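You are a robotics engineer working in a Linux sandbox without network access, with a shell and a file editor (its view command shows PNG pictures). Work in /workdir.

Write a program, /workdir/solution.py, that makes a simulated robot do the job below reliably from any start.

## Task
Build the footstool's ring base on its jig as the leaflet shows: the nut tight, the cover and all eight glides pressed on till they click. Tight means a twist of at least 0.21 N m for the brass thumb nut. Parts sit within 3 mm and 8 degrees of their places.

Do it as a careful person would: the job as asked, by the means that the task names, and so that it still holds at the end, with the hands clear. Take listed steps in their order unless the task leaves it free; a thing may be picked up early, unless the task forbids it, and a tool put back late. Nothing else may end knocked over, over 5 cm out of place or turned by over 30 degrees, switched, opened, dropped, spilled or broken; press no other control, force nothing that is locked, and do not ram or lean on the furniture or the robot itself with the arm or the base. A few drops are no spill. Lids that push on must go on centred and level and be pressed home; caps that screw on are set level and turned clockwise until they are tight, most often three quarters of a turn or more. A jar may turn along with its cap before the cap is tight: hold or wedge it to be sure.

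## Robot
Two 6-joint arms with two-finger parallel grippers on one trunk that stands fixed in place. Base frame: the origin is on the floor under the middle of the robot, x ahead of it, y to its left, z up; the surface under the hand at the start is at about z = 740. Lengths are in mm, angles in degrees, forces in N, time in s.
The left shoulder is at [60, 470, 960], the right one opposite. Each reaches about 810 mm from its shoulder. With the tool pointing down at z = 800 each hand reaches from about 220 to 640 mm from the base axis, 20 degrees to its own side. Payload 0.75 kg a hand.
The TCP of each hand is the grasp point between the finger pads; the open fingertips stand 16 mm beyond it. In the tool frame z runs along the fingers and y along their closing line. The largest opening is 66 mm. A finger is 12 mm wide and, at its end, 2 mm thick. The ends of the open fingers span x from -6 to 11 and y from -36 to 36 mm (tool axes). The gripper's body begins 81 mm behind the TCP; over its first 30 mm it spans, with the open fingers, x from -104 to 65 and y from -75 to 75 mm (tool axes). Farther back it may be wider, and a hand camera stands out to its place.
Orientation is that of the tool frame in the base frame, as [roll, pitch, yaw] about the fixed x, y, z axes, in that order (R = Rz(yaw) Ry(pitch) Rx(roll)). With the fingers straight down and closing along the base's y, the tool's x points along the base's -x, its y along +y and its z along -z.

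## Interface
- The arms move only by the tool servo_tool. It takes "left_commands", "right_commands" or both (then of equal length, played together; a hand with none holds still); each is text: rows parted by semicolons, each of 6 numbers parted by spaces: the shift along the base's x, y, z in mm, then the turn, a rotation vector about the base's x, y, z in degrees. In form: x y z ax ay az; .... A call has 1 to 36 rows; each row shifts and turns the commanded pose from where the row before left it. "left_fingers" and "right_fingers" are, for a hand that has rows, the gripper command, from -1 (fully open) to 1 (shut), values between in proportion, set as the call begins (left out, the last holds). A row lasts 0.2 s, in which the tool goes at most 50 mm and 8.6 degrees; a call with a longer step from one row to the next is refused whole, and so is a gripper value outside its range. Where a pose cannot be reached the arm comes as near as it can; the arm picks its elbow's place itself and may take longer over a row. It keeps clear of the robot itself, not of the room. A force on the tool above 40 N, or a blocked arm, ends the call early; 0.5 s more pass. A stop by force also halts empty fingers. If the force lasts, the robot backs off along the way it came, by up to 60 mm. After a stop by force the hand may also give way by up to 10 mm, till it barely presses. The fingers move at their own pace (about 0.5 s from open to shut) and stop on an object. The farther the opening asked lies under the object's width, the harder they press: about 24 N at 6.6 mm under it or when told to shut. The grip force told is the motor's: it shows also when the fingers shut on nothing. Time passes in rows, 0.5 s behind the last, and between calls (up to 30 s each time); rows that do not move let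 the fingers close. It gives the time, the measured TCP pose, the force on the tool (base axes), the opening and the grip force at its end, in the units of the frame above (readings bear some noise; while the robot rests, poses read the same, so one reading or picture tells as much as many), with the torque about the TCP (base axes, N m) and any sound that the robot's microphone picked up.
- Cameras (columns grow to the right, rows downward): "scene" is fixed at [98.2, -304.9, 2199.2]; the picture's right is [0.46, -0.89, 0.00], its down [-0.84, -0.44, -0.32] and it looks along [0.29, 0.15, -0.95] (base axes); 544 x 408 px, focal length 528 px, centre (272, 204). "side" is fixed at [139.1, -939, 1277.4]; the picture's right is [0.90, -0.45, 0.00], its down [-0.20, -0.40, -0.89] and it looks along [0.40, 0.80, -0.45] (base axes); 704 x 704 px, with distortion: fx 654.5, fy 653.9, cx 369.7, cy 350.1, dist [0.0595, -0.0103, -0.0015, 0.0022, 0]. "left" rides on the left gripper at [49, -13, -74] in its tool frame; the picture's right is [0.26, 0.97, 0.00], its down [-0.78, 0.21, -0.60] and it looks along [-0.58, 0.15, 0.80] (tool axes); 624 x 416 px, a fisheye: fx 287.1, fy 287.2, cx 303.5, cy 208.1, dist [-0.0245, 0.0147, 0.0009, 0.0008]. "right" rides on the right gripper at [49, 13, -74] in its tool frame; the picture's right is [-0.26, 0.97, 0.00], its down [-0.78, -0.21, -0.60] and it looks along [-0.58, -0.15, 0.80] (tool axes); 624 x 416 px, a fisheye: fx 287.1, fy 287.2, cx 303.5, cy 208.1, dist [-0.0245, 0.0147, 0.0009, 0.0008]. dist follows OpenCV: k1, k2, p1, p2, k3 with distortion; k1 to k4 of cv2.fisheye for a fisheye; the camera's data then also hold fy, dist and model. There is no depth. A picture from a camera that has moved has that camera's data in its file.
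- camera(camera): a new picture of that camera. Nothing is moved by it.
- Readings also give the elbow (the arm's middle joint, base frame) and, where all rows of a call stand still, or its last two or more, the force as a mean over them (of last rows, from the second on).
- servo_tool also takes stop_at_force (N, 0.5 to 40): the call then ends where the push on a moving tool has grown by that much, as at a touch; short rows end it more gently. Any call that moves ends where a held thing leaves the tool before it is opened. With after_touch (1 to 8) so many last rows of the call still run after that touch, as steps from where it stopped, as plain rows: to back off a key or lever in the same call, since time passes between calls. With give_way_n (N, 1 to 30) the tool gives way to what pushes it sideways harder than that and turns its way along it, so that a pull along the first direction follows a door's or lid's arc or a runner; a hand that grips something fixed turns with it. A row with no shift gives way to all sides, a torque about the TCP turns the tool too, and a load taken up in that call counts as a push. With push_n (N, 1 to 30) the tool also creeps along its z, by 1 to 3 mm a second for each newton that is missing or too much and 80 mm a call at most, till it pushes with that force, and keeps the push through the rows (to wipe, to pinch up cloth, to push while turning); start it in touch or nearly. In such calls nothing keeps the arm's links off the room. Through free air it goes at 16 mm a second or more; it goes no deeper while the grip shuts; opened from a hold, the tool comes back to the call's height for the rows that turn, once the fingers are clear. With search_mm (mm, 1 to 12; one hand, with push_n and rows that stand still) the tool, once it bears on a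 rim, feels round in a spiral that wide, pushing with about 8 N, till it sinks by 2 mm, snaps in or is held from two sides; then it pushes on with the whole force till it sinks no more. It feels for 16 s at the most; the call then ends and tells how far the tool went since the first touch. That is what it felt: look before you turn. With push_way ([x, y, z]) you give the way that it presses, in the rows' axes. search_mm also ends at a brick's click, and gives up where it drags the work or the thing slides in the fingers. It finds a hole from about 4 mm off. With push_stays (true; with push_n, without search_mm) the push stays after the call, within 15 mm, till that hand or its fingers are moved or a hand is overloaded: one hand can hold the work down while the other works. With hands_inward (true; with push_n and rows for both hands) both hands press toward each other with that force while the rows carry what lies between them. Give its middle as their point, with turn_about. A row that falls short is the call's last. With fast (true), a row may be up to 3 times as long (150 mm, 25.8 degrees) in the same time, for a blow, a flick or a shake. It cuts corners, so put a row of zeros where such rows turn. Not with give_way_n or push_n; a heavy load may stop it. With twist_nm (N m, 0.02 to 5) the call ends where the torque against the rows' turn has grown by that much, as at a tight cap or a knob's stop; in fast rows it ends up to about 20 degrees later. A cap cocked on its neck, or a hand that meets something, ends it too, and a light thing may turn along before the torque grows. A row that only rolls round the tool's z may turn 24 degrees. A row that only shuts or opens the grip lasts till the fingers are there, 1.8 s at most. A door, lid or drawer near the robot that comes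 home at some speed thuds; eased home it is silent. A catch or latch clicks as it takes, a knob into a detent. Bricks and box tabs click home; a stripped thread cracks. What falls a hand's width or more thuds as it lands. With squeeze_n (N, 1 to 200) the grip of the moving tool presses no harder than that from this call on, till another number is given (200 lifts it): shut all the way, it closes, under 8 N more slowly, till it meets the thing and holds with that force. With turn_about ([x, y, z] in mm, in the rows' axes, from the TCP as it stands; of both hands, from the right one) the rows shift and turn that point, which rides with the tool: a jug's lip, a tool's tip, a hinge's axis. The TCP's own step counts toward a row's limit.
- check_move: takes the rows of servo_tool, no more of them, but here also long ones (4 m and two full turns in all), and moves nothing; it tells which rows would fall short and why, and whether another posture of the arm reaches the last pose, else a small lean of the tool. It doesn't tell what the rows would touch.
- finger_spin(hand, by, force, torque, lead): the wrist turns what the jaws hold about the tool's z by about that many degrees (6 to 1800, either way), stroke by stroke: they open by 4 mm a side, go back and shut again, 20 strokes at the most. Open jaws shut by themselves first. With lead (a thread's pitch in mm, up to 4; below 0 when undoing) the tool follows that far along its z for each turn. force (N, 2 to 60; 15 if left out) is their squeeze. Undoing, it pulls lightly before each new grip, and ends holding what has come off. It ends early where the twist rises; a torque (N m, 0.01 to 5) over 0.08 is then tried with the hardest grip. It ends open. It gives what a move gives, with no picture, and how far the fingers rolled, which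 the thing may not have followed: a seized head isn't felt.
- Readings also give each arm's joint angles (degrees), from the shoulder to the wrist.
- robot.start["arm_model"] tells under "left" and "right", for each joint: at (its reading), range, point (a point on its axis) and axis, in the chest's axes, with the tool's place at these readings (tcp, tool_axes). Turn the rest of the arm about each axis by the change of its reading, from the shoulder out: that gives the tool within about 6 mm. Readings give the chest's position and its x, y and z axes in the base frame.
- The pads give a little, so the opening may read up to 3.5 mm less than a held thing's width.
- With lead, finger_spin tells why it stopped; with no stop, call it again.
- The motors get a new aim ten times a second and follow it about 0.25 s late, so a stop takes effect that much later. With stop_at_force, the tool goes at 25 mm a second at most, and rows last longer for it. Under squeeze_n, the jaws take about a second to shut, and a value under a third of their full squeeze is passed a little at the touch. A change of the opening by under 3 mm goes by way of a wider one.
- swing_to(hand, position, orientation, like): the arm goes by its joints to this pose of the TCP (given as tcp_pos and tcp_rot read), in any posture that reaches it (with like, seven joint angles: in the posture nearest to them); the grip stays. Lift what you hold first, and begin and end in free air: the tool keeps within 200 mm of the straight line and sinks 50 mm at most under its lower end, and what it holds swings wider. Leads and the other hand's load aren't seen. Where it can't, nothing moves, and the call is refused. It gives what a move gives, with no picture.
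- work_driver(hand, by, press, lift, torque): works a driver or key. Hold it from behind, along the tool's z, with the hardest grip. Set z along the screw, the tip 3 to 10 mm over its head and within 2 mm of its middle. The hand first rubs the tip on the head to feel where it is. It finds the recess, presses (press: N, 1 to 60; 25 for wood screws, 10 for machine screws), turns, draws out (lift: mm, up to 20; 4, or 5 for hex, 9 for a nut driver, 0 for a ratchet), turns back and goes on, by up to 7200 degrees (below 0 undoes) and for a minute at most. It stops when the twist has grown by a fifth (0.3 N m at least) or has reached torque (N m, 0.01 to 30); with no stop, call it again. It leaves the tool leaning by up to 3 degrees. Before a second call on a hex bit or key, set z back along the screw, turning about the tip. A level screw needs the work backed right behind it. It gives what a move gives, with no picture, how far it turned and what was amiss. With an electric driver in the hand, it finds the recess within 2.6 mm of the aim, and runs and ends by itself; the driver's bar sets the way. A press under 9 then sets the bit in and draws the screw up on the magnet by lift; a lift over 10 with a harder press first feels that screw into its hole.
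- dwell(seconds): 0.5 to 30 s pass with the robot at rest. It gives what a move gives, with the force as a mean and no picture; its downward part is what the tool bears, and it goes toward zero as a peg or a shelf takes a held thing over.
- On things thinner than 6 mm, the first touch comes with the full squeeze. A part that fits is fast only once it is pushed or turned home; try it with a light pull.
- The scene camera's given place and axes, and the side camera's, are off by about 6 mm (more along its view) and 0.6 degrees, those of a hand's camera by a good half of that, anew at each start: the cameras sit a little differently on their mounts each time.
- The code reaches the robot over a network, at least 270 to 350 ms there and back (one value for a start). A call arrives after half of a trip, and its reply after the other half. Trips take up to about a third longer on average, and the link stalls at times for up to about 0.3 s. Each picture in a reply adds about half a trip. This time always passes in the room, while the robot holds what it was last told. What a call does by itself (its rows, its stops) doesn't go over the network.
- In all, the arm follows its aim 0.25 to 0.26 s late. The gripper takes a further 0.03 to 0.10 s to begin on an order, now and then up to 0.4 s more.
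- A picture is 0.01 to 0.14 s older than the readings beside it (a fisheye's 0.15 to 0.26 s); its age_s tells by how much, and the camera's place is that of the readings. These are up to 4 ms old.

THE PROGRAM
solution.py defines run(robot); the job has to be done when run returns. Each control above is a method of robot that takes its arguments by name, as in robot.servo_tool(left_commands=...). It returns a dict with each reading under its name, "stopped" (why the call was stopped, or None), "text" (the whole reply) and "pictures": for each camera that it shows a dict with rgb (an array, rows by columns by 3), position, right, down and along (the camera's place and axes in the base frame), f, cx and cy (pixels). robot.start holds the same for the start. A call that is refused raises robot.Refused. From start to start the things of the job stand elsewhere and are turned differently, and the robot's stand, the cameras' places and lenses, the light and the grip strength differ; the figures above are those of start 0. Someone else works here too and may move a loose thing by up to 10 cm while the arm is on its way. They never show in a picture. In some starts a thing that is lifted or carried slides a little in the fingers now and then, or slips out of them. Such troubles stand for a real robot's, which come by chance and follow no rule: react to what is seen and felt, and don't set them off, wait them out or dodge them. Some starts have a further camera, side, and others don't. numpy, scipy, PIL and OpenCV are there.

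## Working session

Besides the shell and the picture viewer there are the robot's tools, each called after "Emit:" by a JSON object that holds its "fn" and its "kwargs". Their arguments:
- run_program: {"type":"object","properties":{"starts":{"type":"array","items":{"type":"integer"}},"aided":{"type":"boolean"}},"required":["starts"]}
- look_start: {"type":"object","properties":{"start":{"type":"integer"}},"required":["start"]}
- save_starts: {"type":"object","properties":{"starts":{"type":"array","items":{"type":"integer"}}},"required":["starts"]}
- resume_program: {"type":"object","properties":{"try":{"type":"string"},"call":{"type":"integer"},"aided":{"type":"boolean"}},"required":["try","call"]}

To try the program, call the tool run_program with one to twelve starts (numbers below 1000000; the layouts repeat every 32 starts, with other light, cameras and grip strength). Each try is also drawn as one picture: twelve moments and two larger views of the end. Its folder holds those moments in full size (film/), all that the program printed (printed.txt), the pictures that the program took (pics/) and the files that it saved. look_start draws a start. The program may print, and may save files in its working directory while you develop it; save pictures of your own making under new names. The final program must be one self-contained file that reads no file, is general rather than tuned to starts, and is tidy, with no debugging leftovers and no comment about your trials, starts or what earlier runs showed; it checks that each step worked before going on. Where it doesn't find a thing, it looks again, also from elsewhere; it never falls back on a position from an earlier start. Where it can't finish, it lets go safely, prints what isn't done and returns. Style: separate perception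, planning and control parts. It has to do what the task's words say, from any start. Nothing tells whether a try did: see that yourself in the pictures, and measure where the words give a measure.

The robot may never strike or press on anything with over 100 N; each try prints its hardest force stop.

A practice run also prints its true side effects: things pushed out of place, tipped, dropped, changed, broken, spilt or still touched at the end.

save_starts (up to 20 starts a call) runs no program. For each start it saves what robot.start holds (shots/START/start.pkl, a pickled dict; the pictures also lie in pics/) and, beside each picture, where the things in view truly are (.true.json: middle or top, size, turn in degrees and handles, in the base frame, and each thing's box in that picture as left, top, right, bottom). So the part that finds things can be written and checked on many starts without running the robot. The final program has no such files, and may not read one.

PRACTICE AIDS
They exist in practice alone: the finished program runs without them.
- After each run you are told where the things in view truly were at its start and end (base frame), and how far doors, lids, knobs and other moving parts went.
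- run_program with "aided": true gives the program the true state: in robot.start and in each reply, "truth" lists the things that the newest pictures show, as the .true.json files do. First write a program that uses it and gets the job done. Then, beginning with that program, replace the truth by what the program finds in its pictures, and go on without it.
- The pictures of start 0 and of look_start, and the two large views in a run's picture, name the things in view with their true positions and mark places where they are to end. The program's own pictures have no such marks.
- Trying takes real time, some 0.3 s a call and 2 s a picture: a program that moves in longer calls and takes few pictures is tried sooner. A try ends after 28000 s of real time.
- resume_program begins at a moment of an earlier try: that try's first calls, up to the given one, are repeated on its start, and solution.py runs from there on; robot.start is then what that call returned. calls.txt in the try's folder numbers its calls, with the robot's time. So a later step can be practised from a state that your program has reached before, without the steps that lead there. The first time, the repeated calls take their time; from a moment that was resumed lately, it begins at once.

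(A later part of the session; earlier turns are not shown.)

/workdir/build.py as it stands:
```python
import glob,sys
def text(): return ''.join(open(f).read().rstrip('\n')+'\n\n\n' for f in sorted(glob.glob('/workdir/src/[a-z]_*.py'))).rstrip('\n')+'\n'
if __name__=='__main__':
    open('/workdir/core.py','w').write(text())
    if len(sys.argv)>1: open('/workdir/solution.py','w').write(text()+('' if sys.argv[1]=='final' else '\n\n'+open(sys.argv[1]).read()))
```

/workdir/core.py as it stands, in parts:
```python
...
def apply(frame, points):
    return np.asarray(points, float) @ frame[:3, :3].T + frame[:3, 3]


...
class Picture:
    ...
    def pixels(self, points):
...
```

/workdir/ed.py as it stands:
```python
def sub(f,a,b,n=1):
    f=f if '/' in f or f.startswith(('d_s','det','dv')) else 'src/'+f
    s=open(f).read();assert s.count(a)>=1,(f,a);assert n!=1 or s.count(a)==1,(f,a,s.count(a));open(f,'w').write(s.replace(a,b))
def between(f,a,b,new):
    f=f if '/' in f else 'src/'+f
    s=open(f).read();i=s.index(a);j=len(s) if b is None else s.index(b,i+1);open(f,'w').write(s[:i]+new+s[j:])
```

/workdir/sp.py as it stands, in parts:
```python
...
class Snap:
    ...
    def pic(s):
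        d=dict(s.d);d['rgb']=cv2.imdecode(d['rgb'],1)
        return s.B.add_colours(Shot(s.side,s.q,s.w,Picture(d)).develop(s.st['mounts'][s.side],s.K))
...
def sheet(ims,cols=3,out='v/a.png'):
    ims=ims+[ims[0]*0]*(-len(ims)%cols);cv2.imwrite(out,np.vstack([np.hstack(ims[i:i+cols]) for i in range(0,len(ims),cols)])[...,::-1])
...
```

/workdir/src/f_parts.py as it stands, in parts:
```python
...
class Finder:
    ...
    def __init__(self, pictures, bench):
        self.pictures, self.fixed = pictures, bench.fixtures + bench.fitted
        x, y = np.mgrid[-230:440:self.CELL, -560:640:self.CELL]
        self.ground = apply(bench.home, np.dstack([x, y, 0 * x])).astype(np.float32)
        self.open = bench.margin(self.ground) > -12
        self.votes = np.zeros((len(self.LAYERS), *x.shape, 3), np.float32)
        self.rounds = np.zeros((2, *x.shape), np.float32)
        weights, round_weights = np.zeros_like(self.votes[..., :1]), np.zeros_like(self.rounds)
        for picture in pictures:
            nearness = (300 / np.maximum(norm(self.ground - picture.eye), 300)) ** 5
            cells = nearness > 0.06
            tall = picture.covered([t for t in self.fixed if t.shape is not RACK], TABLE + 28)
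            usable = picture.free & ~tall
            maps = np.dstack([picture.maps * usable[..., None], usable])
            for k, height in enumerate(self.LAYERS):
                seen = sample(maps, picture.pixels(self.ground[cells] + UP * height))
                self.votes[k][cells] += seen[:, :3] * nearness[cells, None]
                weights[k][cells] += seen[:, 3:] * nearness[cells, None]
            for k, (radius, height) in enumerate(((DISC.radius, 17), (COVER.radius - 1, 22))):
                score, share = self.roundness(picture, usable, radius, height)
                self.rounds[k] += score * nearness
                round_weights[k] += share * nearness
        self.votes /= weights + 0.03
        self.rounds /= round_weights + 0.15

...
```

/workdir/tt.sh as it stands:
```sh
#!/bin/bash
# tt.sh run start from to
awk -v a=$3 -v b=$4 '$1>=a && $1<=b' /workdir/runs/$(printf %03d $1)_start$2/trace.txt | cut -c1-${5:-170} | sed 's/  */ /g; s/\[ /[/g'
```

```bash
cd /workdir && cat src/j_grasps.py
```

```text
# ======================================================================================
# Planning: grasps, and the way of a part to its seat
# ======================================================================================

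GRIP_WIDTHS = {HUB: [55], LEG: [16.4, 9], DISC: [53], NUT: [31], COVER: [42], GLIDE: [21, 14]}
RING_WIDTH, RING_OPENING, NUT_OPENING = 24, 38, 44
STAND_OFF = 35
# The tilts, other than upright, at which a part can rest.
TIPPED = {HUB: [84], DISC: [90], NUT: [90], COVER: [90, 180], GLIDE: [90, 180]}


def pinch(point, yaw, pitch, beyond):
    """The tool pose whose pads meet on a point, with the fingertips `beyond` mm past it."""
    return pointing(point, yaw, pitch) @ pose((-PAD_MIDDLE, 0, beyond - FINGERTIP))


def round_grasps(shape):
    """Kinds of grasp across a round part: one for each pitch, and on the hub for each yaw."""
    middle, half = (FLANGE_TOP - 5, 9) if shape is HUB else (shape.height / 2, shape.height / 2)
    period = shape.period or 10
    for pitch, first in itertools.product(range(-177, 180, 6), range(0, period, 10)):
        slant = wrap(pitch, 90 if half > 7 else 180)
        room = min(0.85 * half - 0.4, 6.3) - 5.3 * abs(sind(slant))
        beyond = np.clip(room / cosd(slant), 0, 6)
        tools = [pinch(UP * middle, yaw, pitch, beyond) for yaw in range(first, 360, period)]
        yield tools, np.full(len(tools), max(3 - beyond, 0) / 2), GRIP_WIDTHS[shape][0]
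    for width in GRIP_WIDTHS[shape][1:]:  # by its two faces, when it lies on its side
        for roll in (90, -90):
            tool = pose(UP * middle, rot(EX * roll)) @ pinch(0 * UP, 0, 0, 3)
            yield [turning(UP * yaw) @ tool for yaw in range(0, 360, 10)], np.full(36, 2), width


def leg_grasps():
    """Kinds of grasp on a leg's flanks and on its flats, each with a few sideways leans."""
    leans = vec(0, -7, 7, -14, 14, -20, 20)
    for x, side, pitch, spin in itertools.product(
            range(32, 97, 16), range(0, 360, 90), range(-60, 61, 10), (0, 180)):
        slope = np.degrees(np.arctan(leg_height(x, 1)))
        section = pose((x, 0, leg_height(x)), rot(EY * -slope))
        beyond = (4.5 if side % 180 else 3.5) - 4 * abs(sind(pitch))
        tool = pinch(0 * UP, spin, pitch, beyond)
        yield ([section @ turning(EX * (side + lean)) @ tool for lean in leans],
               (leans / 11) ** 2 + ((x - 64) / 45) ** 2, GRIP_WIDTHS[LEG][side % 180 // 90])


class Grasps:
    """Tool poses in a part's frame, by kind and variant.

    A round part lies the same way in the hand with all variants of a kind."""

    def __init__(self, shape):
        self.opening = GRIP_WIDTHS[shape][0] + 11
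        kinds = leg_grasps() if shape is LEG else round_grasps(shape)
        tools, costs, widths = map(np.array, zip(*kinds))
        balls = hand_balls(self.opening)
        distances = cKDTree(shape.dots).query(apply_each(tools[:, 0], balls[:, :3]))[0]
        clear = (distances - balls[:, 3]).min(1) > 1.5
        self.tools, self.costs, self.widths = tools[clear], costs[clear], widths[clear]

    def distances(self, grasp):
        """How unlike each grasp is to this one, in about mm."""
        return norm((self.tools - grasp) * (30, 30, 30, 1)).sum(-1)

    def pair_costs(self):
        """For any two kinds, how awkward it is for both hands to hold the part at once."""
        tips, palms = (apply_each(self.tools[:, 0], UP[None] * z)[:, 0] for z in (12, -90))
        apart, wide = norm(tips[:, None] - tips), norm(palms[:, None] - palms)
        costs = 2 * ramp(-wide, -210, -150) ** 2 + ramp(-apart, -45, -30)
        return np.where((apart > 30) & (wide > 150), costs, np.inf)


grasps_of = functools.lru_cache(maxsize=None)(Grasps)


@functools.lru_cache(maxsize=None)
def like_poses(shape):
    """Poses, relative to its seat, in which a part may be let go, and what each one costs."""
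    if shape is LEG:
        rolls = np.arange(-6, 7, 2.0)
        return np.array([turning(LEG_CHORD * roll, 3 * UP) for roll in rolls]), (rolls / 4) ** 2
    yaws = np.arange(0, 360, shape.period or 5)
    return np.array([turning(UP * yaw) for yaw in yaws]), np.zeros(len(yaws))


def backed_off(tool, distance):
    return tool @ pose(-UP * distance)


def strain(linkage, tools, opening, obstacles, in_air=False):
    """How awkward each tool pose is for an arm; infinite where it is out of reach or collides."""
    shape, tools = tools.shape[:-2], tools.reshape(-1, 4, 4)
    slants = np.degrees(np.arccos(np.clip(-tools[:, 2, 2], -1, 1))) * (not in_air)
    costs, good = np.full(len(tools), np.inf), np.flatnonzero(slants < 57)
    joints = linkage.joints(tools[good])
    fine = linkage.allows(joints)
    for near in (shifted(tools[good], 30 * UP), backed_off(tools[good], STAND_OFF)):
        near = linkage.joints(near)
        fine &= linkage.allows(near) & (abs(near - joints).max(1) < 30)
    good, joints = good[fine], joints[fine]
    if len(good):
        margins = np.minimum(joints - linkage.LOW, linkage.HIGH - joints)
        gaps = obstacles.gaps(tools[good], hand_balls(opening), 8)
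        for back in (12, 24, STAND_OFF):
            free = gaps > -1
            farther = obstacles.gaps(backed_off(tools[good[free]], back), hand_balls(opening), 8)
            gaps[free] = np.minimum(gaps[free], farther)
        steepness = tools[good, 2, :3] @ unit(SIGHT_LINE[0] - FINGERTIP * UP)
        costs[good] = ((slants[good] / 44) ** 2 + 2.4 * (1 - steepness) * (not in_air)
                       + 0.7 * (ramp(-margins, -18, 0) ** 2).sum(1) + 0.5 * (joints[:, 5] / 170) ** 2
                       + np.minimum(0.07 / sind((joints[:, 2] - linkage.CRANK) / 2) ** 2, 2.2)
                       + np.where(gaps > -1, ((8 - gaps) / 4) ** 2, np.inf))
    return costs.reshape(shape)


@dataclass(eq=False)
class Seat:
    """A place for a part, on the thing `base`. It slides down into it by `depth`."""
    base: Thing
    local: np.ndarray
    depth: float = 0

    @property
    def frame(self):
        return self.base.frame @ self.local


def free_spots(footprint, radius, shared, bench, linkages, obstacles):
    """Spots with room round a footprint's points: a handy one for each arm, and some for both."""
    x, y = np.mgrid[-192:200:8, -480:560:8]
    spots = apply(bench.home, np.c_[x.ravel(), y.ravel(), 0 * x.ravel()])
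    spots[:, 2] = floor_under(spots, obstacles.things)
    points = spots[:, None] + footprint
    room = [obstacles.distances(points + UP * z, radius + 42) - 4 for z in (35, 65, 95)]
    room += [obstacles.distances(points + 3 * UP, radius + 38), bench.margin(points)]
    room = np.min(room, (0, 2)) - radius
    spots, room = spots[room > 7], room[room > 7]
    reaches = [linkage.reach(spots) for linkage in linkages.values()]
    wishes = [(1, abs(reach - 440) / 4 - room) for reach in reaches]
    for count, costs in wishes + [(shared, np.max(reaches, 0) - 2 * room)]:
        for _ in range(count):
            if np.isfinite(costs).any():
                spot = spots[costs.argmin()]
                costs = np.where(norm(spots - spot) > 65, costs, np.inf)
                yield spot


def resting_places(part, bench, linkages, obstacles):
    """Seats on the bench or its boards where a part can wait."""
    shape = part.shape
    if shape is LEG:
        places = [(spot, rot(UP * yaw) @ rot(EY * 19)) for line in range(0, 180, 30)
                  for spot in free_spots(np.outer(np.linspace(-66, 66, 7), level(line)), 16, 1,
                                         bench, linkages, obstacles) for yaw in (line, line + 180)]
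    else:
        radius = norm(shape.mesh.points[:, :2]).max() + 1
        places = []
        for spot in free_spots(np.zeros((1, 3)), radius, 7, bench, linkages, obstacles):
            turns = attitudes((0,), range(0, shape.period or 1, 30))
            if tilt_of(part.frame) > 60 and bench.margin(spot) > 60:
                turns += attitudes(TIPPED[shape])
            places += [(spot, turn) for turn in turns]
    ground, seats = Thing(None, np.eye(4)), []
    for spot, turn in places:
        lowest = ((shape.mesh.points - shape.middle) @ turn[2]).min()
        seats.append(Seat(ground, centred(shape, spot - UP * lowest, turn).frame))
    return seats


@dataclass
class Pick:
    """The fingers come in `opening` wide and `aside` mm off the middle, and shut to `width`."""
    side: str
    grasp: np.ndarray
    width: float
    opening: float
    aside: float
    leads_on: bool  # whether a way to a seat is known

    def tool(self, part):
        return part.frame @ self.grasp @ pose(EY * self.aside)

    def is_tight(self, part, obstacles):
        return obstacles.gaps(self.tool(part)[None], hand_balls(self.opening), 6)[0] < 5

    def opening_to_look(self, part, obstacles):
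        """The widest opening for which there is room at the stand-off."""
        tools = backed_off(self.tool(part), STAND_OFF)[None]
        return max([self.opening] + [opening for opening in (45, 55, WIDEST)
                                     if obstacles.gaps(tools, hand_balls(opening), 9) > 8])

    def lift(self, part, obstacles):
        """The shift by which to raise the part, as far as there is room above it."""
        tool = self.tool(part)
        shifts = np.outer((28, 20, 13, 7), unit(UP - tool[:3, 1] * tool[2, 1]))
        balls = laden_balls(part.shape, self.grasp, self.width)
        return shifts[obstacles.gaps_along(tool, shifts, balls, 5).argmax()]


@dataclass
class Handover:
    """The giving hand's tool pose, and the other hand's grasp."""
    tool: np.ndarray
    grasp: np.ndarray
    width: float


class Way:
    """The cheapest ways for a part to one of some seats.

    Where no grasp suits both ends, it goes by resting places, or a leg from hand to hand."""

    REGRASP, HANDOVER = 4, 5
    MEETING = vec(420, 0, 1010)
    # Ways to come in round a part: the fingers' play, how far aside, and the cost.
    APPROACHES = (11, 0, 0), (6, 0, 2.5), (7, 3, 3), (7, -3, 3)

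    def __init__(self, part, seats, bench, linkages):
        self.part, self.bench, self.linkages = part, bench, linkages
        self.grasps, self.obstacles = grasps_of(part.shape), Obstacles(bench.things(part))
        self.stops = {seat: 0 for seat in seats}  # with what is left to pay from each
        self.to_go = self.spun(np.min([self.costs_at(seat.frame, 2) for seat in seats], 0))
        self.widened = False

    def costs_at(self, frame, fussiness=1, play=11, aside=0):
        """By arm, kind and variant: the cost of holding the part in this pose."""
        tools = frame @ self.grasps.tools @ pose(EY * aside)
        costs = np.tile(fussiness * self.grasps.costs, (2, 1, 1))
        for width in GRIP_WIDTHS[self.part.shape]:
            kinds = self.grasps.widths == width
            costs[:, kinds] += [strain(linkage, tools[kinds], width + play, self.obstacles)
                                for linkage in self.linkages.values()]
        return costs

    def spun(self, costs):
        """The costs of setting the part down, where a round one may be turned any way."""
        return costs if self.part.shape is LEG else costs.min(2, keepdims=True)

    def widen(self):
        """Takes resting places and handovers into account."""
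        if self.widened:
            return
        self.widened = True
        places = resting_places(self.part, self.bench, self.linkages, self.obstacles)
        tables = [self.spun(self.costs_at(place.frame)) for place in places]
        risks = [ramp(-self.bench.margin(place.frame[:3, 3]), -60, -20) for place in places]
        for _ in range(4):
            for place, table, risk in zip(places, tables, risks):
                self.stops[place] = self.REGRASP + risk + (table + self.to_go).min()
                self.to_go = np.minimum(self.to_go, table + self.stops[place])
            if self.part.shape is LEG:
                passed = self.grasps.pair_costs + self.to_go.min(2)[::-1, None]
                self.to_go = np.minimum(self.to_go, passed.min(2, keepdims=True) + self.HANDOVER)

    def first_grasp(self, like=None):
        """The best pick, or the best one that is much like an earlier one; or None."""
        grasps, sides = self.grasps, list(self.linkages)
        costs = np.array([self.costs_at(self.part.frame, 1, play, aside) + cost
                          for play, aside, cost in self.APPROACHES])
        random = np.random.default_rng(self.part.failures)
        costs += min(self.part.failures, 3) * random.random(costs.shape[1:])
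        if like:
            changes = grasps.distances(like.grasp)
            costs += np.where(changes < 40, changes / 15, np.inf)
            costs[:, 1 - sides.index(like.side)] = np.inf
        if (costs + self.to_go).min() > costs.min() + self.REGRASP:
            self.widen()
        costs += np.minimum(self.to_go, 100)
        approach, arm, kind, variant = best = np.unravel_index(costs.argmin(), costs.shape)
        play, aside, _ = self.APPROACHES[approach]
        if np.isinf(costs[best]):
            return None
        width = grasps.widths[kind]
        return Pick(sides[arm], grasps.tools[kind, variant], width, width + play, aside,
                    costs[best] < 100)

    def release(self, side, grasp, seat):
        """The cost and the tool pose of the best way to bring the held part into a seat."""
        poses, costs = like_poses(self.part.shape)
        tools = seat.frame @ poses @ grasp
        costs = costs + strain(self.linkages[side], tools, self.grasps.opening, self.obstacles)
        return costs.min(), tools[costs.argmin()]

    def release_from(self, joints, side, grasp, seat):
        """The release that is nearest for an arm that stands above the seat, or None."""
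        linkage, (poses, costs) = self.linkages[side], like_poses(self.part.shape)
        tools = seat.frame @ poses @ grasp
        above = linkage.joints(shifted(tools, UP * (seat.depth + 12)))
        turns = np.array([norm(step_between(linkage.tool(joints), tool)[3:]) for tool in tools])
        good = (linkage.allows(above, 4) & linkage.allows(linkage.joints(tools), 4)
                & (abs(above - joints).max(1) < 60) & (turns < 35)
                & (self.obstacles.gaps(tools, hand_balls(self.grasps.opening), 1) > -2))
        return tools[good][(costs + (turns / 6) ** 2)[good].argmin()] if good.any() else None

    def lookout(self, side, grasp, tool, seat):
        """A tool pose above a seat from which the camera sees past the held part, if it can."""
        linkage, shape = self.linkages[side], self.part.shape
        above = shifted(tool, UP * min(seat.depth + 15, 30))
        for shift in (0, 10, 20, 30) if seat.depth and shape is not LEG else ():
            option = shifted(above, -shift * level(heading(tool[:3, 0])))
            held = Thing(shape, option @ inverse(grasp))
            target = seat.frame[None, :3, 3] + UP * (seat.depth + 4)
            if (linkage.allows(linkage.joints(option))
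                    and self.obstacles.gaps(option[None], hand_balls(self.grasps.opening), 9) > 8
                    and not hidden(target, apply(option, SIGHT_LINE[0]), [held])[0]):
                return option
        return above

    def next_stop(self, side, grasp):
        """Where the held part goes next: a seat, a resting place, a handover, or None."""
        options = [(self.release(side, grasp, seat)[0] + rest, seat)
                   for seat, rest in self.stops.items() if rest < np.inf]
        if min(cost for cost, _ in options) > self.REGRASP + 1:
            if not self.widened:
                self.widen()
                return self.next_stop(side, grasp)
            if self.part.shape is LEG:
                options += itertools.islice(self.handovers(side, grasp), 12)
        cost, stop = min(options, key=lambda option: option[0])
        return stop if cost < np.inf else None

    def handovers(self, side, grasp):
        """Ways to pass the held part to the other hand, with their costs, likeliest first."""
        giver = list(self.linkages).index(side)
        kind = self.grasps.distances(grasp).min(1).argmin()
        to_go = self.to_go[1 - giver]
        rests = self.grasps.pair_costs[kind] + to_go.min(1) + self.HANDOVER
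        balls = hand_balls(WIDEST)
        holding = hand_balls(self.grasps.opening)
        for other in np.argsort(rests)[:np.isfinite(rests).sum()]:
            taking = self.grasps.tools[other, to_go[other].argmin()]
            apart = norm(apply(taking, balls[:, :3])[:, None] - apply(grasp, holding[:, :3]))
            gap = (apart - balls[:, 3:] - holding[:, 3]).min()
            if gap < 12:
                continue
            left, right = (grasp, taking) if giver == 0 else (taking, grasp)
            lined_up = turning(turn_onto(right[:3, 2] - left[:3, 2], EY)) @ pose(-LEG.middle)
            frames = np.array([pose(self.MEETING, rot(EX * roll)) @ lined_up
                               for roll in range(0, 360, 10)])
            costs = sum(strain(linkage, frames @ tool, WIDEST, self.obstacles, in_air=True)
                        for linkage, tool in zip(self.linkages.values(), (left, right)))
            if costs.min() < np.inf:
                yield (rests[other] + costs.min() / 2 + 20 / gap - 1,
                       Handover(frames[costs.argmin()] @ grasp, taking, self.grasps.widths[other]))


def awkwardness(part, bench):
    """Ranks loose parts: first those on the jig, then those that lie on top, upright and near."""
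    points = apply(part.frame, part.shape.dots)
    others = [other for other in bench.loose if other is not part]
    covered = hidden(points[::15], part.middle + 1000 * UP, others).any()
    x, y, z = apply(inverse(bench.jig.frame), part.middle)
    on_work = np.hypot(x, y) < RING_RADIUS + 20 and z > PLATE_TOP + 25
    return (200 * covered - 350 * on_work + 100 * part.failures + min(tilt_of(part.frame), 60)
            - z / 2 + x / 20)


def best_tool(tools, linkages, costs):
    """The arm's side and the one of the tool poses for which costs(linkage) is least."""
    table = np.array([costs(linkage) for linkage in linkages.values()])
    if np.isinf(table.min()):
        raise Trouble("no arm gets there")
    arm, index = np.unravel_index(table.argmin(), table.shape)
    return list(linkages)[arm], tools[index]


def best_poke(point, linkages, obstacles):
    """The arm's side and the tool pose with which shut fingertips stand on a point."""
    tools = np.array([pinch(point + UP * 5 * sind(pitch), yaw, pitch, 0)
                      for pitch in range(0, 50, 6) for yaw in range(0, 360, 10)])
    return best_tool(tools, linkages, lambda linkage: strain(linkage, tools, 0, obstacles))


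def ring_grasp(angle, goal, bench, linkages):
    """The arm's side and the grasp on the ring with which to slide the jig to a goal."""
    spots = [(at, 0.1 * abs(at - angle)) for at in angle + np.arange(-12, 13, 2.0)]
    grasps, costs = map(np.array, zip(*[
        (pinch(level(at) * RING_RADIUS + UP * (RING_TOP - 8), at + side, pitch, 6), cost)
        for at, cost in spots for side in (90, -90) for pitch in range(-40, 41, 10)]))
    jig, obstacles = bench.jig.frame, Obstacles(bench.things())
    beyond = Obstacles(bench.fixtures[1:])
    way = (goal - jig)[:3, 3]

    def total(linkage):
        across = sind(heading(way) - linkage.outward((jig @ grasps[0])[:3, 3]))
        return (costs + 3 * across ** 2 + strain(linkage, jig @ grasps, RING_OPENING, obstacles)
                + strain(linkage, shifted(jig, way) @ grasps, RING_OPENING, beyond))

    return best_tool(grasps, linkages, total)


def drop_off(part, grasp, linkage, bench):
    """A tool pose that brings a held part down onto a free spot, as near upright as it can."""
    obstacles, linkages = Obstacles(bench.things(part)), {linkage.side: linkage}
    points = apply(inverse(grasp), part.shape.mesh.points)
    tools = []
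    for radius in (part.shape.extent, part.shape.extent / 2):
        for spot in free_spots(np.zeros((1, 3)), radius, 0, bench, linkages, obstacles):
            for pitch in range(-30, 46, 5):
                tool = pointing(spot, linkage.outward(spot), pitch)
                offsets = apply(tool, points) - spot
                tools.append(shifted(tool, -vec(*offsets[:, :2].mean(0), offsets[:, 2].min() - 1)))
    tools = np.array(tools).reshape(-1, 4, 4)
    costs = np.arange(len(tools)) / 10 + [tilt_of(tool @ inverse(grasp)) / 5 for tool in tools]
    return best_tool(tools, linkages, lambda _: costs + strain(
        linkage, shifted(tools, 3 * UP), grasps_of(part.shape).opening, obstacles))[1]
```

```bash
cd /workdir && cat src/h_clearance.py src/i_views.py; ./tt.sh 29 25 120 160 | grep -v track
```

```text
# ======================================================================================
# Planning: keeping clear. What moves is a set of balls: rows of x, y, z and radius.
# ======================================================================================

def balls_in(*ranges, swell=0):
    """Balls that fill a box."""
    radius = min(high - low for low, high in ranges) / 2
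    axes = []
    for low, high in ranges:
        count = int(np.ceil((high - low - 2 * radius) / (1.5 * radius + 1) - 0.2)) + 1
        axes.append(np.linspace(low + radius, high - radius, count) if count > 1
                    else [(low + high) / 2])
    return [(*centre, radius + swell) for centre in itertools.product(*axes)]


@functools.lru_cache(maxsize=None)
def hand_balls(opening):
    loops, finger, z = finger_loops(opening), [], FINGERTIP - 1
    while z > -52:
        rear, inner, front, outer = (np.interp(z, loops[:, 0, 2], loops[:, corner, axis])
                                     for corner in (0, 2) for axis in (0, 1))
        radius = (outer - inner) / 2
        finger += balls_in((rear, front), (inner, outer), (z - radius, z + radius))
        z -= max(1.2 * radius, 3)
    balls = finger + [(x, -y, z, radius) for x, y, z, radius in finger] + [(0, 0, -200, 45)]
    for corners in finger_roots(opening) + HAND_BOXES:
        balls += balls_in(*corners, swell=4)
    return np.array(balls)


def laden_balls(shape, grasp, opening):
    """The hand together with the part that it holds."""
    if shape is LEG:
        points, radius = [(x, 0, leg_height(x)) for x in np.linspace(0, LEG_SPAN, 10)], 10.0
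    else:
        points, radius = shape.mesh.dots(9, slice(None)), 3.0
    held = np.c_[apply(inverse(grasp), points), np.full(len(points), radius)]
    return np.r_[hand_balls(opening), held]


def body_distances(points):
    """How far points lie from the robot's own stand and shoulders."""
    x, y, z = np.moveaxis(points, -1, 0)
    return np.minimum(np.hypot(np.maximum(x - 130, 0), np.maximum(z - 810, 0)) - 58,
                      np.hypot(x - 60, abs(y) - 470) - 130)


class Obstacles:
    """Tells how far something stays from a set of things, the bench, the wall and the robot."""

    def __init__(self, things):
        self.things = things
        points = np.vstack([apply(thing.frame, thing.shape.dots) for thing in things])
        self.tree = cKDTree(points, balanced_tree=False)
        self.wall = WALL + next((t.frame[1, 3] for t in things if t.shape is CLUTTER), np.inf)

    def distances(self, points, farthest):
        return np.minimum(self.tree.query(points, distance_upper_bound=farthest)[0], farthest)

    def gaps(self, tools, balls, ample):
        """The clearance, up to `ample`, at each tool pose. Fingertips may skim the bench."""
        centres, radii = apply_each(tools, balls[:, :3]), balls[:, 3]
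        heights = centres[..., 2] - radii - floor_under(centres, self.things)
        gaps = np.where(heights < 0, heights - 2, heights + 8 * (radii < 3)).min(1, initial=ample)
        room = np.minimum(body_distances(centres), self.wall - centres[..., 1])
        gaps = np.minimum(gaps, (room - radii).min(1))
        for radius in np.unique(radii):
            distances = self.distances(centres[:, radii == radius], radius + ample)
            gaps = np.minimum(gaps, distances.min(1) - radius)
        return gaps

    def gaps_along(self, tool, shifts, balls, ample):
        return self.gaps(np.array([shifted(tool, shift) for shift in shifts]), balls, ample)


def raised(linkage, joints, height):
    """Joint angles that lift the tool to a height, drawn in toward the shoulder if need be."""
    tool = linkage.tool(joints)
    inward = -level(linkage.outward(apply(tool, -200 * UP)))
    shifts = [UP * max(height - tool[2, 3], 0) + inward * way for way in range(0, 150, 5)]
    options = linkage.joints(np.array([shifted(tool, shift) for shift in shifts]))
    good = (options[:, 2] > min(joints[2], 30) - 0.1) & (abs(options - joints).max(1) < 60)
    good &= (options[:, 4] > 9) & (options[:, 4] < 124) & (abs(options[:, 5]) < 173)
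    return options[good.argmax()] if good.any() else joints


def climb(linkage, corners, height):
    """The corners of a joint path, with more of them by which the tool goes up to a height."""
    corners = list(corners)
    low = linkage.tool(corners[-1])[2, 3]
    for rung in np.linspace(low, height, max(int(np.ceil((height - low) / 45)), 0) + 1)[1:]:
        corners.append(raised(linkage, corners[-1], rung))
    return corners


def filled(linkage, corners):
    """The joint path through some corners in short steps, and its tool poses."""
    legs = [np.linspace(a, b, int(abs(b - a) @ linkage.SWEEP / 12) + 2)[1:]
            for a, b in zip(corners, corners[1:])]
    path = np.vstack([corners[0]] + legs)
    return path, np.array([linkage.tool(joints) for joints in path])


def way_out(linkage, joints, balls, obstacles):
    """The corners of a short path to where the hand can rise past whatever overhangs it."""
    tool, random = linkage.tool(joints), np.random.default_rng(0)

    def corners(step):
        shares = np.linspace(0, 1, int(np.ceil(norm(step) / 25)) + 1)[1:]
        return [joints] + [linkage.joints(nudged(tool, step * share)) for share in shares]

    def cost(step):
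        start = corners(step)
        if not all(linkage.allows(at, 3) and abs(at - joints).max() < 70 for at in start[1:]):
            return np.inf
        tools = filled(linkage, climb(linkage, start, TABLE + PIN_TOP + 50))[1]
        gaps = obstacles.gaps(tools, balls, 8)
        shortfalls = np.maximum(np.minimum(gaps[0] + 0.4 * np.arange(len(gaps)), 8) - gaps, 0)
        return shortfalls.max() + shortfalls.mean() + norm(step) / 50

    best, spread = [(cost(np.zeros(6)), np.zeros(6))], vec(25, 25, 12, 8, 8, 16)
    for _ in range(8):
        if best[0][0] > 2.5:
            steps = [random.normal(best[k % len(best)][1], spread) for k in range(70)]
            best = sorted(best + [(cost(step), step) for step in steps], key=lambda one: one[0])[:4]
            spread = 0.8 * spread
    return corners(best[0][1])


def route(linkage, start, goal, balls, obstacles):
    """A joint path that keeps clear and slows down near things, or None."""
    low = min(linkage.tool(joints)[2, 3] for joints in (start, goal))
    ends = [way_out(linkage, joints, balls, obstacles) for joints in (start, goal)]
    options = []
    for rise in (0, 30, 60, 100, 140, 190, 250):
        up, down = (climb(linkage, end, low + rise) for end in ends)
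        path, tools = filled(linkage, up + down[::-1])
        gaps = obstacles.gaps(tools, balls, 35)
        steps = np.array([step_between(a, b) for a, b in zip(tools, tools[1:])])
        gone = np.r_[0, np.cumsum(norm(steps[:, :3]))]
        wanted = np.minimum(gaps[0] + 0.3 * gone, gaps[-1] + 0.3 * (gone[-1] - gone))
        shortfall = (np.minimum(wanted, 30) - gaps).max()
        graze = max(min(gaps[0], gaps[-1], 8) - 4 - gaps.min(), 0)
        if graze < 8:
            paces = np.interp(gaps[1:], (-2, 2, 10, 35), (5, 12, 12, 42))
            rows = np.maximum(norm(steps[:, :3]) / paces, norm(steps[:, 3:]) / 8)
            options.append((shortfall + 5 * graze + rise / 40, path, np.r_[0, np.cumsum(rows)]))
            if shortfall < 2:
                break
    if not options:
        return None
    _, path, rows = min(options, key=lambda option: option[0])
    times = np.linspace(0, rows[-1], int(rows[-1]) + 2)[1:]
    return list(np.transpose([np.interp(times, rows, angles) for angles in path.T]))
# ======================================================================================
# Planning: where to look from
# ======================================================================================

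PARKED = vec(0, -8, 112, 0, 76, 0)
SIGHT_LINE = vec(49, 0, -74), vec(-0.33, 0, 0.944)  # through the clear part of a hand's picture

# Each view: the point looked at (ahead of the jig's middle and toward the arm's own side),
# the camera's distance from it, and the tool's pitch, sideways lean and spin.
SURVEY = [(-170, 380, 340, 0, 6, 0), (0, 380, 380, 0, 12, 15), (170, 330, 360, 15, 6, 20),
          (150, 220, 370, 10, 0, -10), (0, 260, 320, 0, -10, 35), (-160, 220, 340, -12, 0, 0),
          (-170, 10, 360, 0, 10, -35), (-30, 50, 400, 22, -12, 0), (-60, 110, 330, 0, 20, 60)]


def view_joints(linkage, point, distance, pitch=0, lean=0, spin=0):
    """Joint angles from which the hand's camera sees a point, pitched more if need be."""
    yaw = linkage.outward(point)
    for more in (0, 8, 16, 24, 32, 40, 48, -10, -20):
        turn = rot(level(yaw) * lean * linkage.sign)
        turn = turn @ pointing(point, yaw, pitch + more, -spin * linkage.sign)[:3, :3]
        slant = max(-(turn @ SIGHT_LINE[1])[2] / SIGHT_LINE[1][2], 0.6)
        tool = pose(point, turn) @ pose(-SIGHT_LINE[0] - distance / slant * SIGHT_LINE[1])
        joints = linkage.joints(tool)
        if (linkage.allows(joints) and joints[4] > 25 and joints[2] > 35
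                and linkage.reach((tool @ inverse(linkage.hand))[:3, 3]) > 90):
            return joints
    return None


def views_of(linkage, point, distance, count, obstacles, random):
    """Joint angles for up to `count` clear views of a point, from different sides."""
    views, ways = [], []
    for more, (pitch, lean) in itertools.product(
            (0, 50, 110), ((5, 22), (5, -22), (35, 0), (-25, 0), (10, 0), (35, 25), (35, -25))):
        angles = vec(pitch, lean, 0) + random.uniform(-1, 1, 3) * (5, 5, 20)
        joints = view_joints(linkage, point, distance + more, *angles)
        if joints is None or len(views) == count:
            continue
        tool = linkage.tool(joints)
        eye = apply(tool, SIGHT_LINE[0])
        if (all(angle_between(eye - point, way) > 18 for way in ways)
                and obstacles.gaps(tool[None], hand_balls(WIDEST), 30)[0] > 24
                and not hidden(point[None], eye, obstacles.things)[0]):
            views.append(joints)
            ways.append(eye - point)
    return views
121 in hand True | true [-56. -59. 111.] t1 y-135.0 err [0.2 0.8 1.1] tilt 1
122 at [1.9 0.3 30.2] aim [0. 0. 31.] [13.1 -12.2 -2.6]
123 at [-0.2 0.1 26.2] aim [0. 0. 26.] [12.8 -12.2 -2.2]
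124 at [0.1 0.1 23.9] aim [0. 0. 22.] [1.2 -1.7 1.6]
125 at [-0.3 -0.3 -0.2] aim [0. 0. -1.] [-6.6 5.4 4.6]
125 inserted [-0.3 -0.3 -0.2 -0. 0.2 0.1] 24 [43. 53. 52. 26. 77. 81.]
129 sits True [0.6 1.5 0.8] | true [-59. -59. 80.] t0 y-135.0 err [-0.1 0.1 1.1] tilt 1
129 STEP 6 a leg onto its pins
129 CARRY leg [154.8 314.1 10.5] 92 True
131 TROUBLE confirm a leg doesn't lie as it did
131 CARRY leg [154.8 314.1 10.5] 92 False
137 identify leg 3 0.35 0.34 n193 [144.3 301.3 8.6] 89
143 identify leg 5 0.47 0.46 n190 [412.5 459.6 98. ] 78
143 TROUBLE inspect a leg isn't where it was
143 CARRY leg [412.5 459.6 98. ] 78 False
147 identify leg 2 0.48 0.47 n77 [421.5 471.9 111. ] 59
147 inspected | true [168. 244. 10.] t90 y-84.0 err [253.5 227.9 101. ] tilt 59
147 TROUBLE carry no hand gets at the leg
147 CARRY leg [421.5 471.9 111. ] 59 False
151 identify leg 2 0.54 0.57 n68 [418.2 468.1 98.3] 29
151 inspected | true [168. 244. 10.] t90 y-84.0 err [250.2 224.1 88.3] tilt 29
151 TROUBLE carry no hand gets at the leg
```

```bash
cd /workdir && python3 build.py && ls runs/029_start25/s01[3-5]* && cat > t.py <<'E'
from sp import *
ims=[]
for n in (133,135,137,139,141,143,145,147,149):
    try:s=Snap(29,25,n)
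    except Exception as e:print(n,e);continue
    im=s.pic.rgb.copy()
    for p,c in (((168,244,10),(0,255,0)),((412,459,98),(255,0,0))):
        cv2.circle(im,tuple(s.pic.pixels(apply(s.B.home,p)).astype(int)),4,c,-1)
    ims.append(im)
sheet(ims)
E
python3 - < t.py
```

```text
runs/029_start25/s0131.pkl
runs/029_start25/s0133.pkl
runs/029_start25/s0135.pkl
runs/029_start25/s0137.pkl
runs/029_start25/s0139.pkl
runs/029_start25/s0141.pkl
runs/029_start25/s0143.pkl
runs/029_start25/s0145.pkl
runs/029_start25/s0147.pkl
runs/029_start25/s0149.pkl
runs/029_start25/s0151.pkl
```

View /workdir/v/a.png

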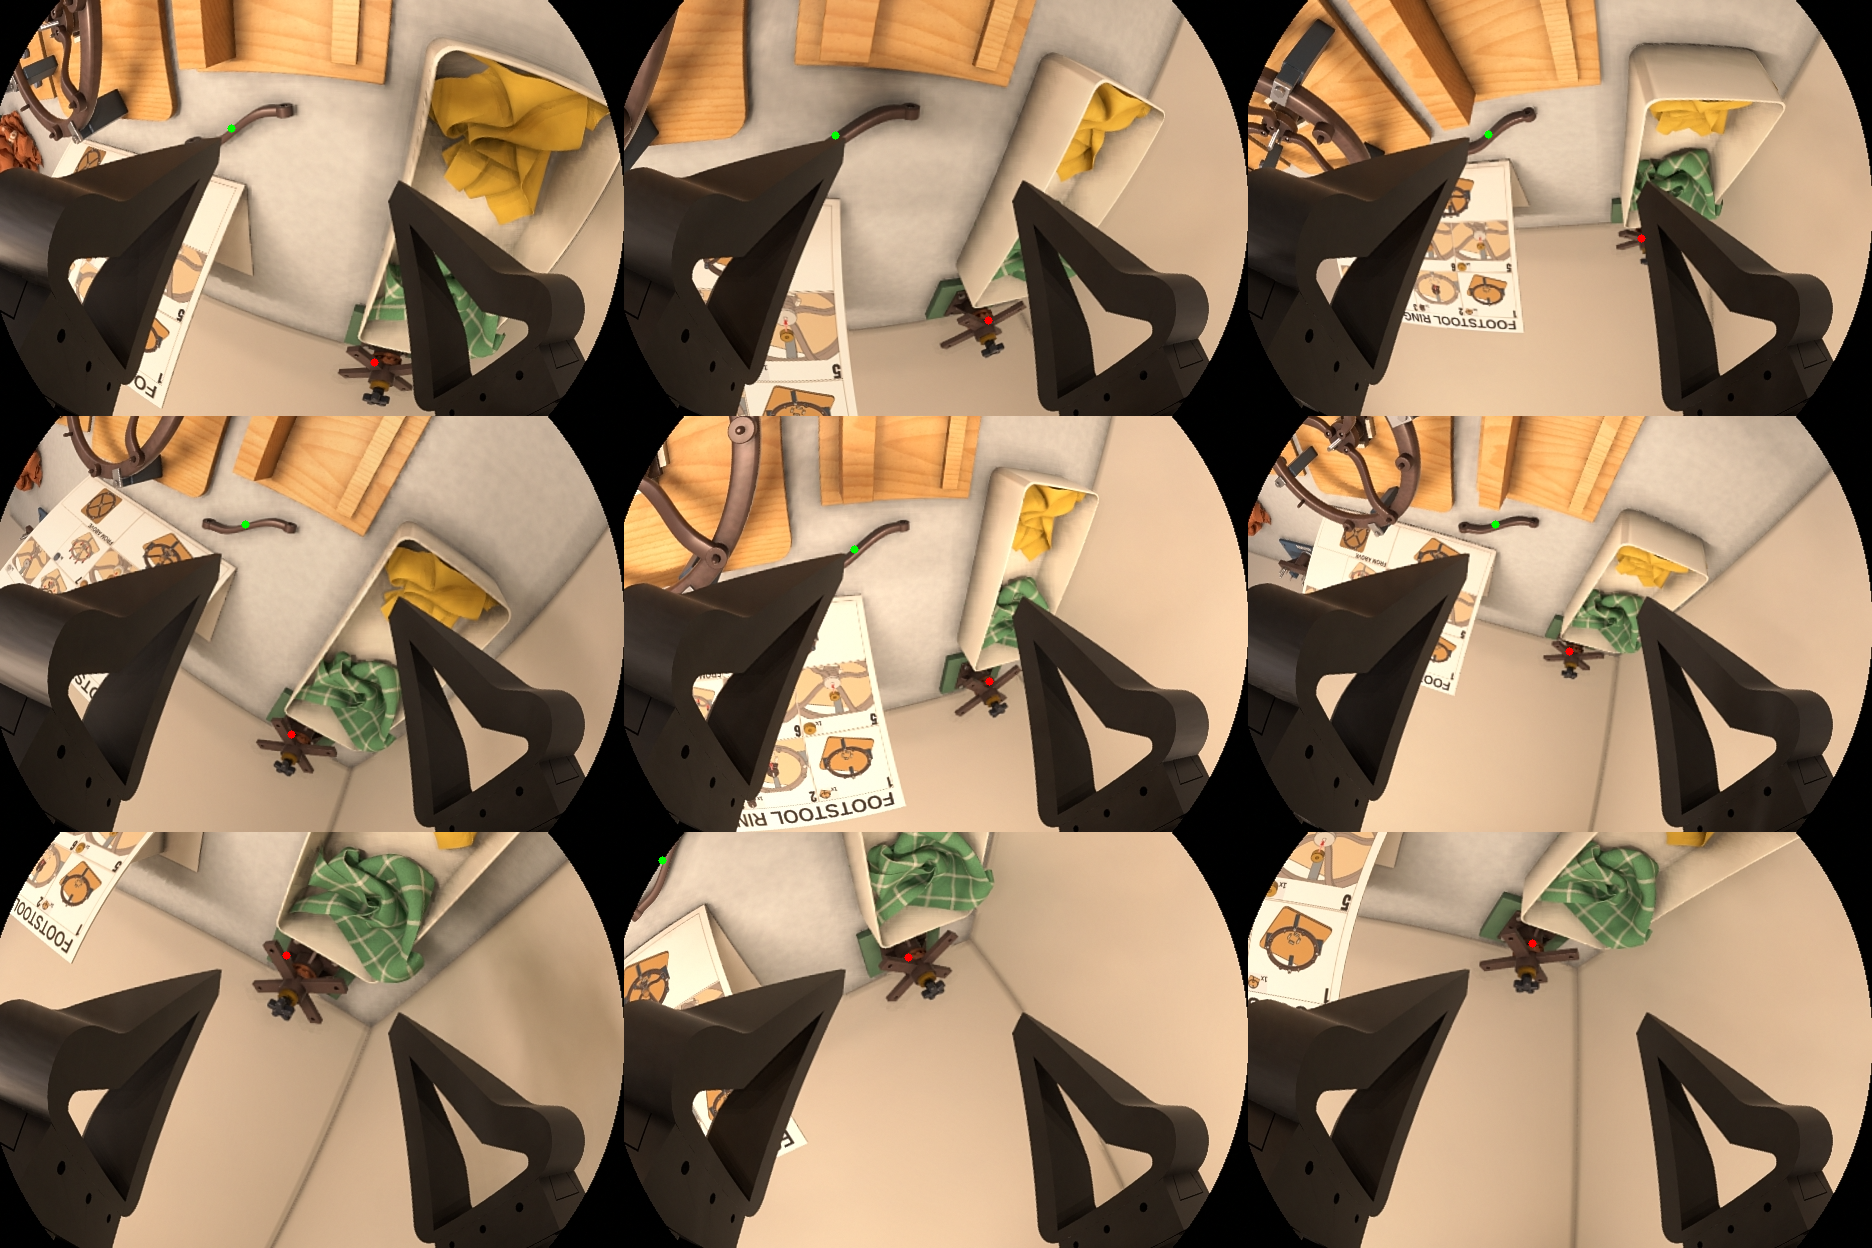

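```bash
cd /workdir && sed -n 95,190p src/b_shapes.py
```

```text
TRAY = Shape("tray", 180, (WOOD, box((-139.7, 139.7), (-104.7, 104.7), (0, 9))))
RACK = Shape("rack", 360, (WOOD, box((-129.5, 129.5), (-95, 95), (0, 9))),
             (PLAIN, box((-115, 115), (-73, -42.4), (9, 56.8)),
              box((-115, 115), (51.6, 67.8), (9, 16.8))))
BOARDS = {JIG: (PLATE_HALF, PLATE_HALF, PLATE_TOP), TRAY: TRAY.high, RACK: (*RACK.high[:2], 9)}
LEAFLET = Shape("leaflet", 360, (PLAIN, hull([
    (up * cosd(62) + behind, y, 3 + up * sind(62))
    for up in (0, 297) for y in (-207, 207) for behind in (0, 2)])))
# The bin, the rags and the spare fixture, which have fixed places round that of the jig.
CLUTTER = Shape("clutter", 360, (PLAIN, box((55, 410), (422, 578), (0, 78)),
                                 box((150, 420), (-700, -495), (0, 60)),
                                 box((402, 520), (-530, -248), (0, 40))))
HUB = Shape("hub", 90,
            (DARK, hull([(x, y, z) for half, z in ((22.5, 0), (25, 1.65), (25, 6.6))
                         for x, y in rounded(half, half, 1.7, 2)]),
             lathe([(20.1, 6.6), (20.1, 28.8), (27.85, 28.8), (27.85, 39.7), (0, 39.7)], 48)),
            (PLAIN, lathe([(3.95, 39.7), (3.95, STUD_TOP - 1), (2.9, STUD_TOP), (0, STUD_TOP)], 20),
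             *fourfold(pin(3.05, 39.7, 48.4, HUB_PINS, point=2.7), 45)))
LEG = Shape("leg", 360, (DARK, leg_bar(), washer(8.35, 3.75, 0, 10),
                         washer(10.85, 4.35, 39.8, 50.2, (LEG_SPAN, 0, 0))))
DISC = Shape("clamp disc", 0, (PLAIN, washer(27, 4.55, 0, 8, sides=48)))
NUT = Shape("thumb nut", 0, (BRASS, lathe(
    [(4.4, 0), (13.5, 0), (15.66, 0.9), (15.66, 11.95), (4.4, 11.95), (4.4, 0)], 36)))
COVER = Shape("cover", 0, (PLAIN, cap(21.4, 21, 4.85, 18, 15)))
GLIDE = Shape("glide", 0, (BLUE, cap(10.9, 14.2, 1.55, 3.9, 10)))
PARTS = {HUB: 1, LEG: 4, DISC: 1, NUT: 1, COVER: 1, GLIDE: 8}
CAPS = COVER, GLIDE


@dataclass(eq=False)
class Thing:
    shape: Shape
    frame: np.ndarray
    sure: bool = False  # whether its pose is known well enough to reach for it
    clicked: bool = False
    failures: int = 0
    rests: int = 0  # how often it was set down on its way

    @property
    def middle(self):
        return apply(self.frame, self.shape.middle)

    def turned_over(self):
        return Thing(self.shape, self.frame @ turning(180 * EY, self.shape.middle))


def centred(shape, middle, rotation=np.eye(3)):
    return Thing(shape, pose(middle, rotation) @ pose(-shape.middle))


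def floor_under(points, things):
    """The height of the bench, or of the board on it, below each point."""
    floor = np.full(points.shape[:-1], float(TABLE))
    for board in things:
        if board.shape in BOARDS:
            *half, top = BOARDS[board.shape]
            floor[(abs(apply(inverse(board.frame), points)[..., :2]) < half).all(-1)] = TABLE + top
    return floor


def finger_loops(opening):
    """The cross-sections of the finger on the tool's +y side, from its root to its tip."""
    rungs = [(-48.9 + 8.63 * sind(a), 18.86 + 8.63 * cosd(a), 25.9)
             for a in np.linspace(-70, 50, 8)]
    rungs += [(16 - back, 8.49 + 0.2 * back, 2.1 + 0.446 * back - 0.677 * (back / 50) ** 2)
              for back in np.linspace(54.8, 16 - FINGERTIP, 5)]
    loops = []
    for z, front, outer in rungs:
        rear, inner = -1.84 - 0.362 * (16 - z), 0.04 + 0.101 * (16 - z)
        loops.append([(rear, inner, z), (front, inner, z), (front, outer, z), (rear, outer, z)])
    return np.array(loops) + EY * opening / 2


def fingers_shape(opening):
    loops = finger_loops(opening)
    loops = np.r_[[np.tile(loops[0].mean(0), (4, 1))], loops, [np.tile(loops[-1].mean(0), (4, 1))]]
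    shape = Shape("fingers", 360, (DARK, skin(loops), skin(loops[:, ::-1] * (1, -1, 1))))
    shape.mesh.sharp[:] = False
    return shape


def finger_roots(opening):
    """The boxes between the fingers and the gripper's rail."""
    inner, outer = opening / 2 + 5, opening / 2 + 27
    return [((-30, 21), (inner, outer), (-81, -56)), ((-30, 21), (-outer, -inner), (-81, -56))]


# The gripper's rail, the wrist, the hand camera and the bracket on the far side of the wrist.
HAND_BOXES = [((-27, 27), (-75, 75), (-99, -79)), ((-25, 25), (-28, 28), (-220, -99)),
              ((37, 65), (-24, 24), (-92, -68)), ((-104, -25), (-22, 22), (-135, -95))]
HAND = Shape("hand", 360, (DARK, *[box(*corners) for corners in HAND_BOXES + finger_roots(16)],
                           *[hull(finger_loops(16).reshape(-1, 3) * (1, y, 1)) for y in (1, -1)]))
```

```bash
cd /workdir && python3 - <<'E'
from ed import *
sub('f_parts.py','np.mgrid[-230:440:self.CELL','np.mgrid[-230:330:self.CELL')
E
grep -n "LOOK OVER\|displaced\|inserted\|TROUBLE\|sits\|STEP" runs/029_start10/trace.txt | sed 's/  */ /g' | cut -c1-150 | head -70
```

```text
1:0 STEP 0 finding the jig and the parts
3:80 STEP 1 bringing the jig within reach
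19:122 STEP 2 the hub into its nest
33:138 inserted [ 0.8 -0.1 0.3 0.2 0.2 -0.3] 21 [ 49. 54. 55. 15. 51. 140.]
36:142 sits True [0.4 0.5 0.3] | true [-24. 13. 49.] t0 y0.0 err [-0.1 1.7 0.8] tilt 0
37:142 STEP 3 a leg onto its pins
51:158 inserted [-1. 0.7 0. 0.2 0.3 -0.1] 5 [50. 40. 72. -2. 74. 5.]
54:162 sits True [2. 0.8 1.5] | true [-85. 73. 80.] t0 y135.0 err [ 0.2 0. -0.7] tilt 1
55:162 STEP 4 a leg onto its pins
71:179 inserted [-0.1 -1.6 2.7 -0.5 -0.3 -0.2] 27 [ 50. 55. 46. 26. 77. -92.]
74:183 sits False [4.6 5.6 2.6] | true [-81. -48. 85.] t4 y-136.0 err [-1.2 -1.7 -2.3] tilt 3
75:183 TROUBLE fit the leg doesn't sit right
79:188 sits True [1. 2.8 1.8] | true [-81. -48. 85.] t4 y-136.0 err [-2.9 2.2 -4.5] tilt 2
81:188 STEP 5 a leg onto its pins
95:204 inserted [-0.3 0.1 0.5 -0.1 -0.1 0. ] 23 [ 49. 56. 45. -24. 81. -82.]
98:208 sits True [0.2 0.5 0. ] | true [34. 73. 80.] t0 y45.0 err [ 1. -0.7 0.5] tilt 0
99:208 STEP 6 a leg onto its pins
120:238 inserted [ 0.7 1. -0.2 0.1 -0.3 0.5] 22 [ 50. 56. 43. -19. 69. -86.]
123:242 sits True [0.7 1.3 1.3] | true [ 35. -46. 80.] t0 y-45.0 err [0.6 0.6 0.6] tilt 1
124:242 STEP 7 a check of the legs
125:242 LOOK OVER
128:249 sits True [ 0.6 -0.1 0.2] | true [-85. 73. 80.] t0 y135.0 err [ 1.6 -1.1 -0.2] tilt 0
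131:249 sits False [6.9 2.9 1.3] | true [-81. -48. 85.] t4 y-136.0 err [-0.3 -1.3 -3. ] tilt 1
134:249 sits False [7.4 1.5 1.8] | true [-81. -48. 85.] t4 y-136.0 err [ 0.8 -1.7 -3.2] tilt 2
138:254 sits True [0.8 1.1 1.6] | true [-81. -48. 85.] t4 y-136.0 err [-3.2 2.1 -5.2] tilt 2
142:254 sits True [ 0.4 -0.2 0.3] | true [34. 73. 80.] t0 y45.0 err [ 0.4 -0.4 0.1] tilt 0
145:254 sits True [ 0.4 -0.1 0.3] | true [ 35. -46. 80.] t0 y-45.0 err [ 0.7 -0.1 -0.2] tilt 0
146:254 displaced []
147:254 STEP 8 the clamp disc onto the stud
171:278 TROUBLE insert the clamp disc didn't go into its seat
187:289 inserted [ 0.3 0.6 0.5 0.9 -0.1 -0. ] 27 [ 49. 48. 65. 18. 42. 142.]
190:293 sits True [0.5 0.9 0.3] | true [-24. 14. 69.] t0 y-121.0 err [0.2 1.2 0.6] tilt 0
191:293 STEP 9 the nut onto the stud and tight
194:295 TROUBLE confirm a thumb nut doesn't lie as it did
198:307 TROUBLE inspect a thumb nut isn't where it was
206:317 TROUBLE put the thumb nut slipped out of the fingers
209:323 TROUBLE inspect a thumb nut isn't where it was
```

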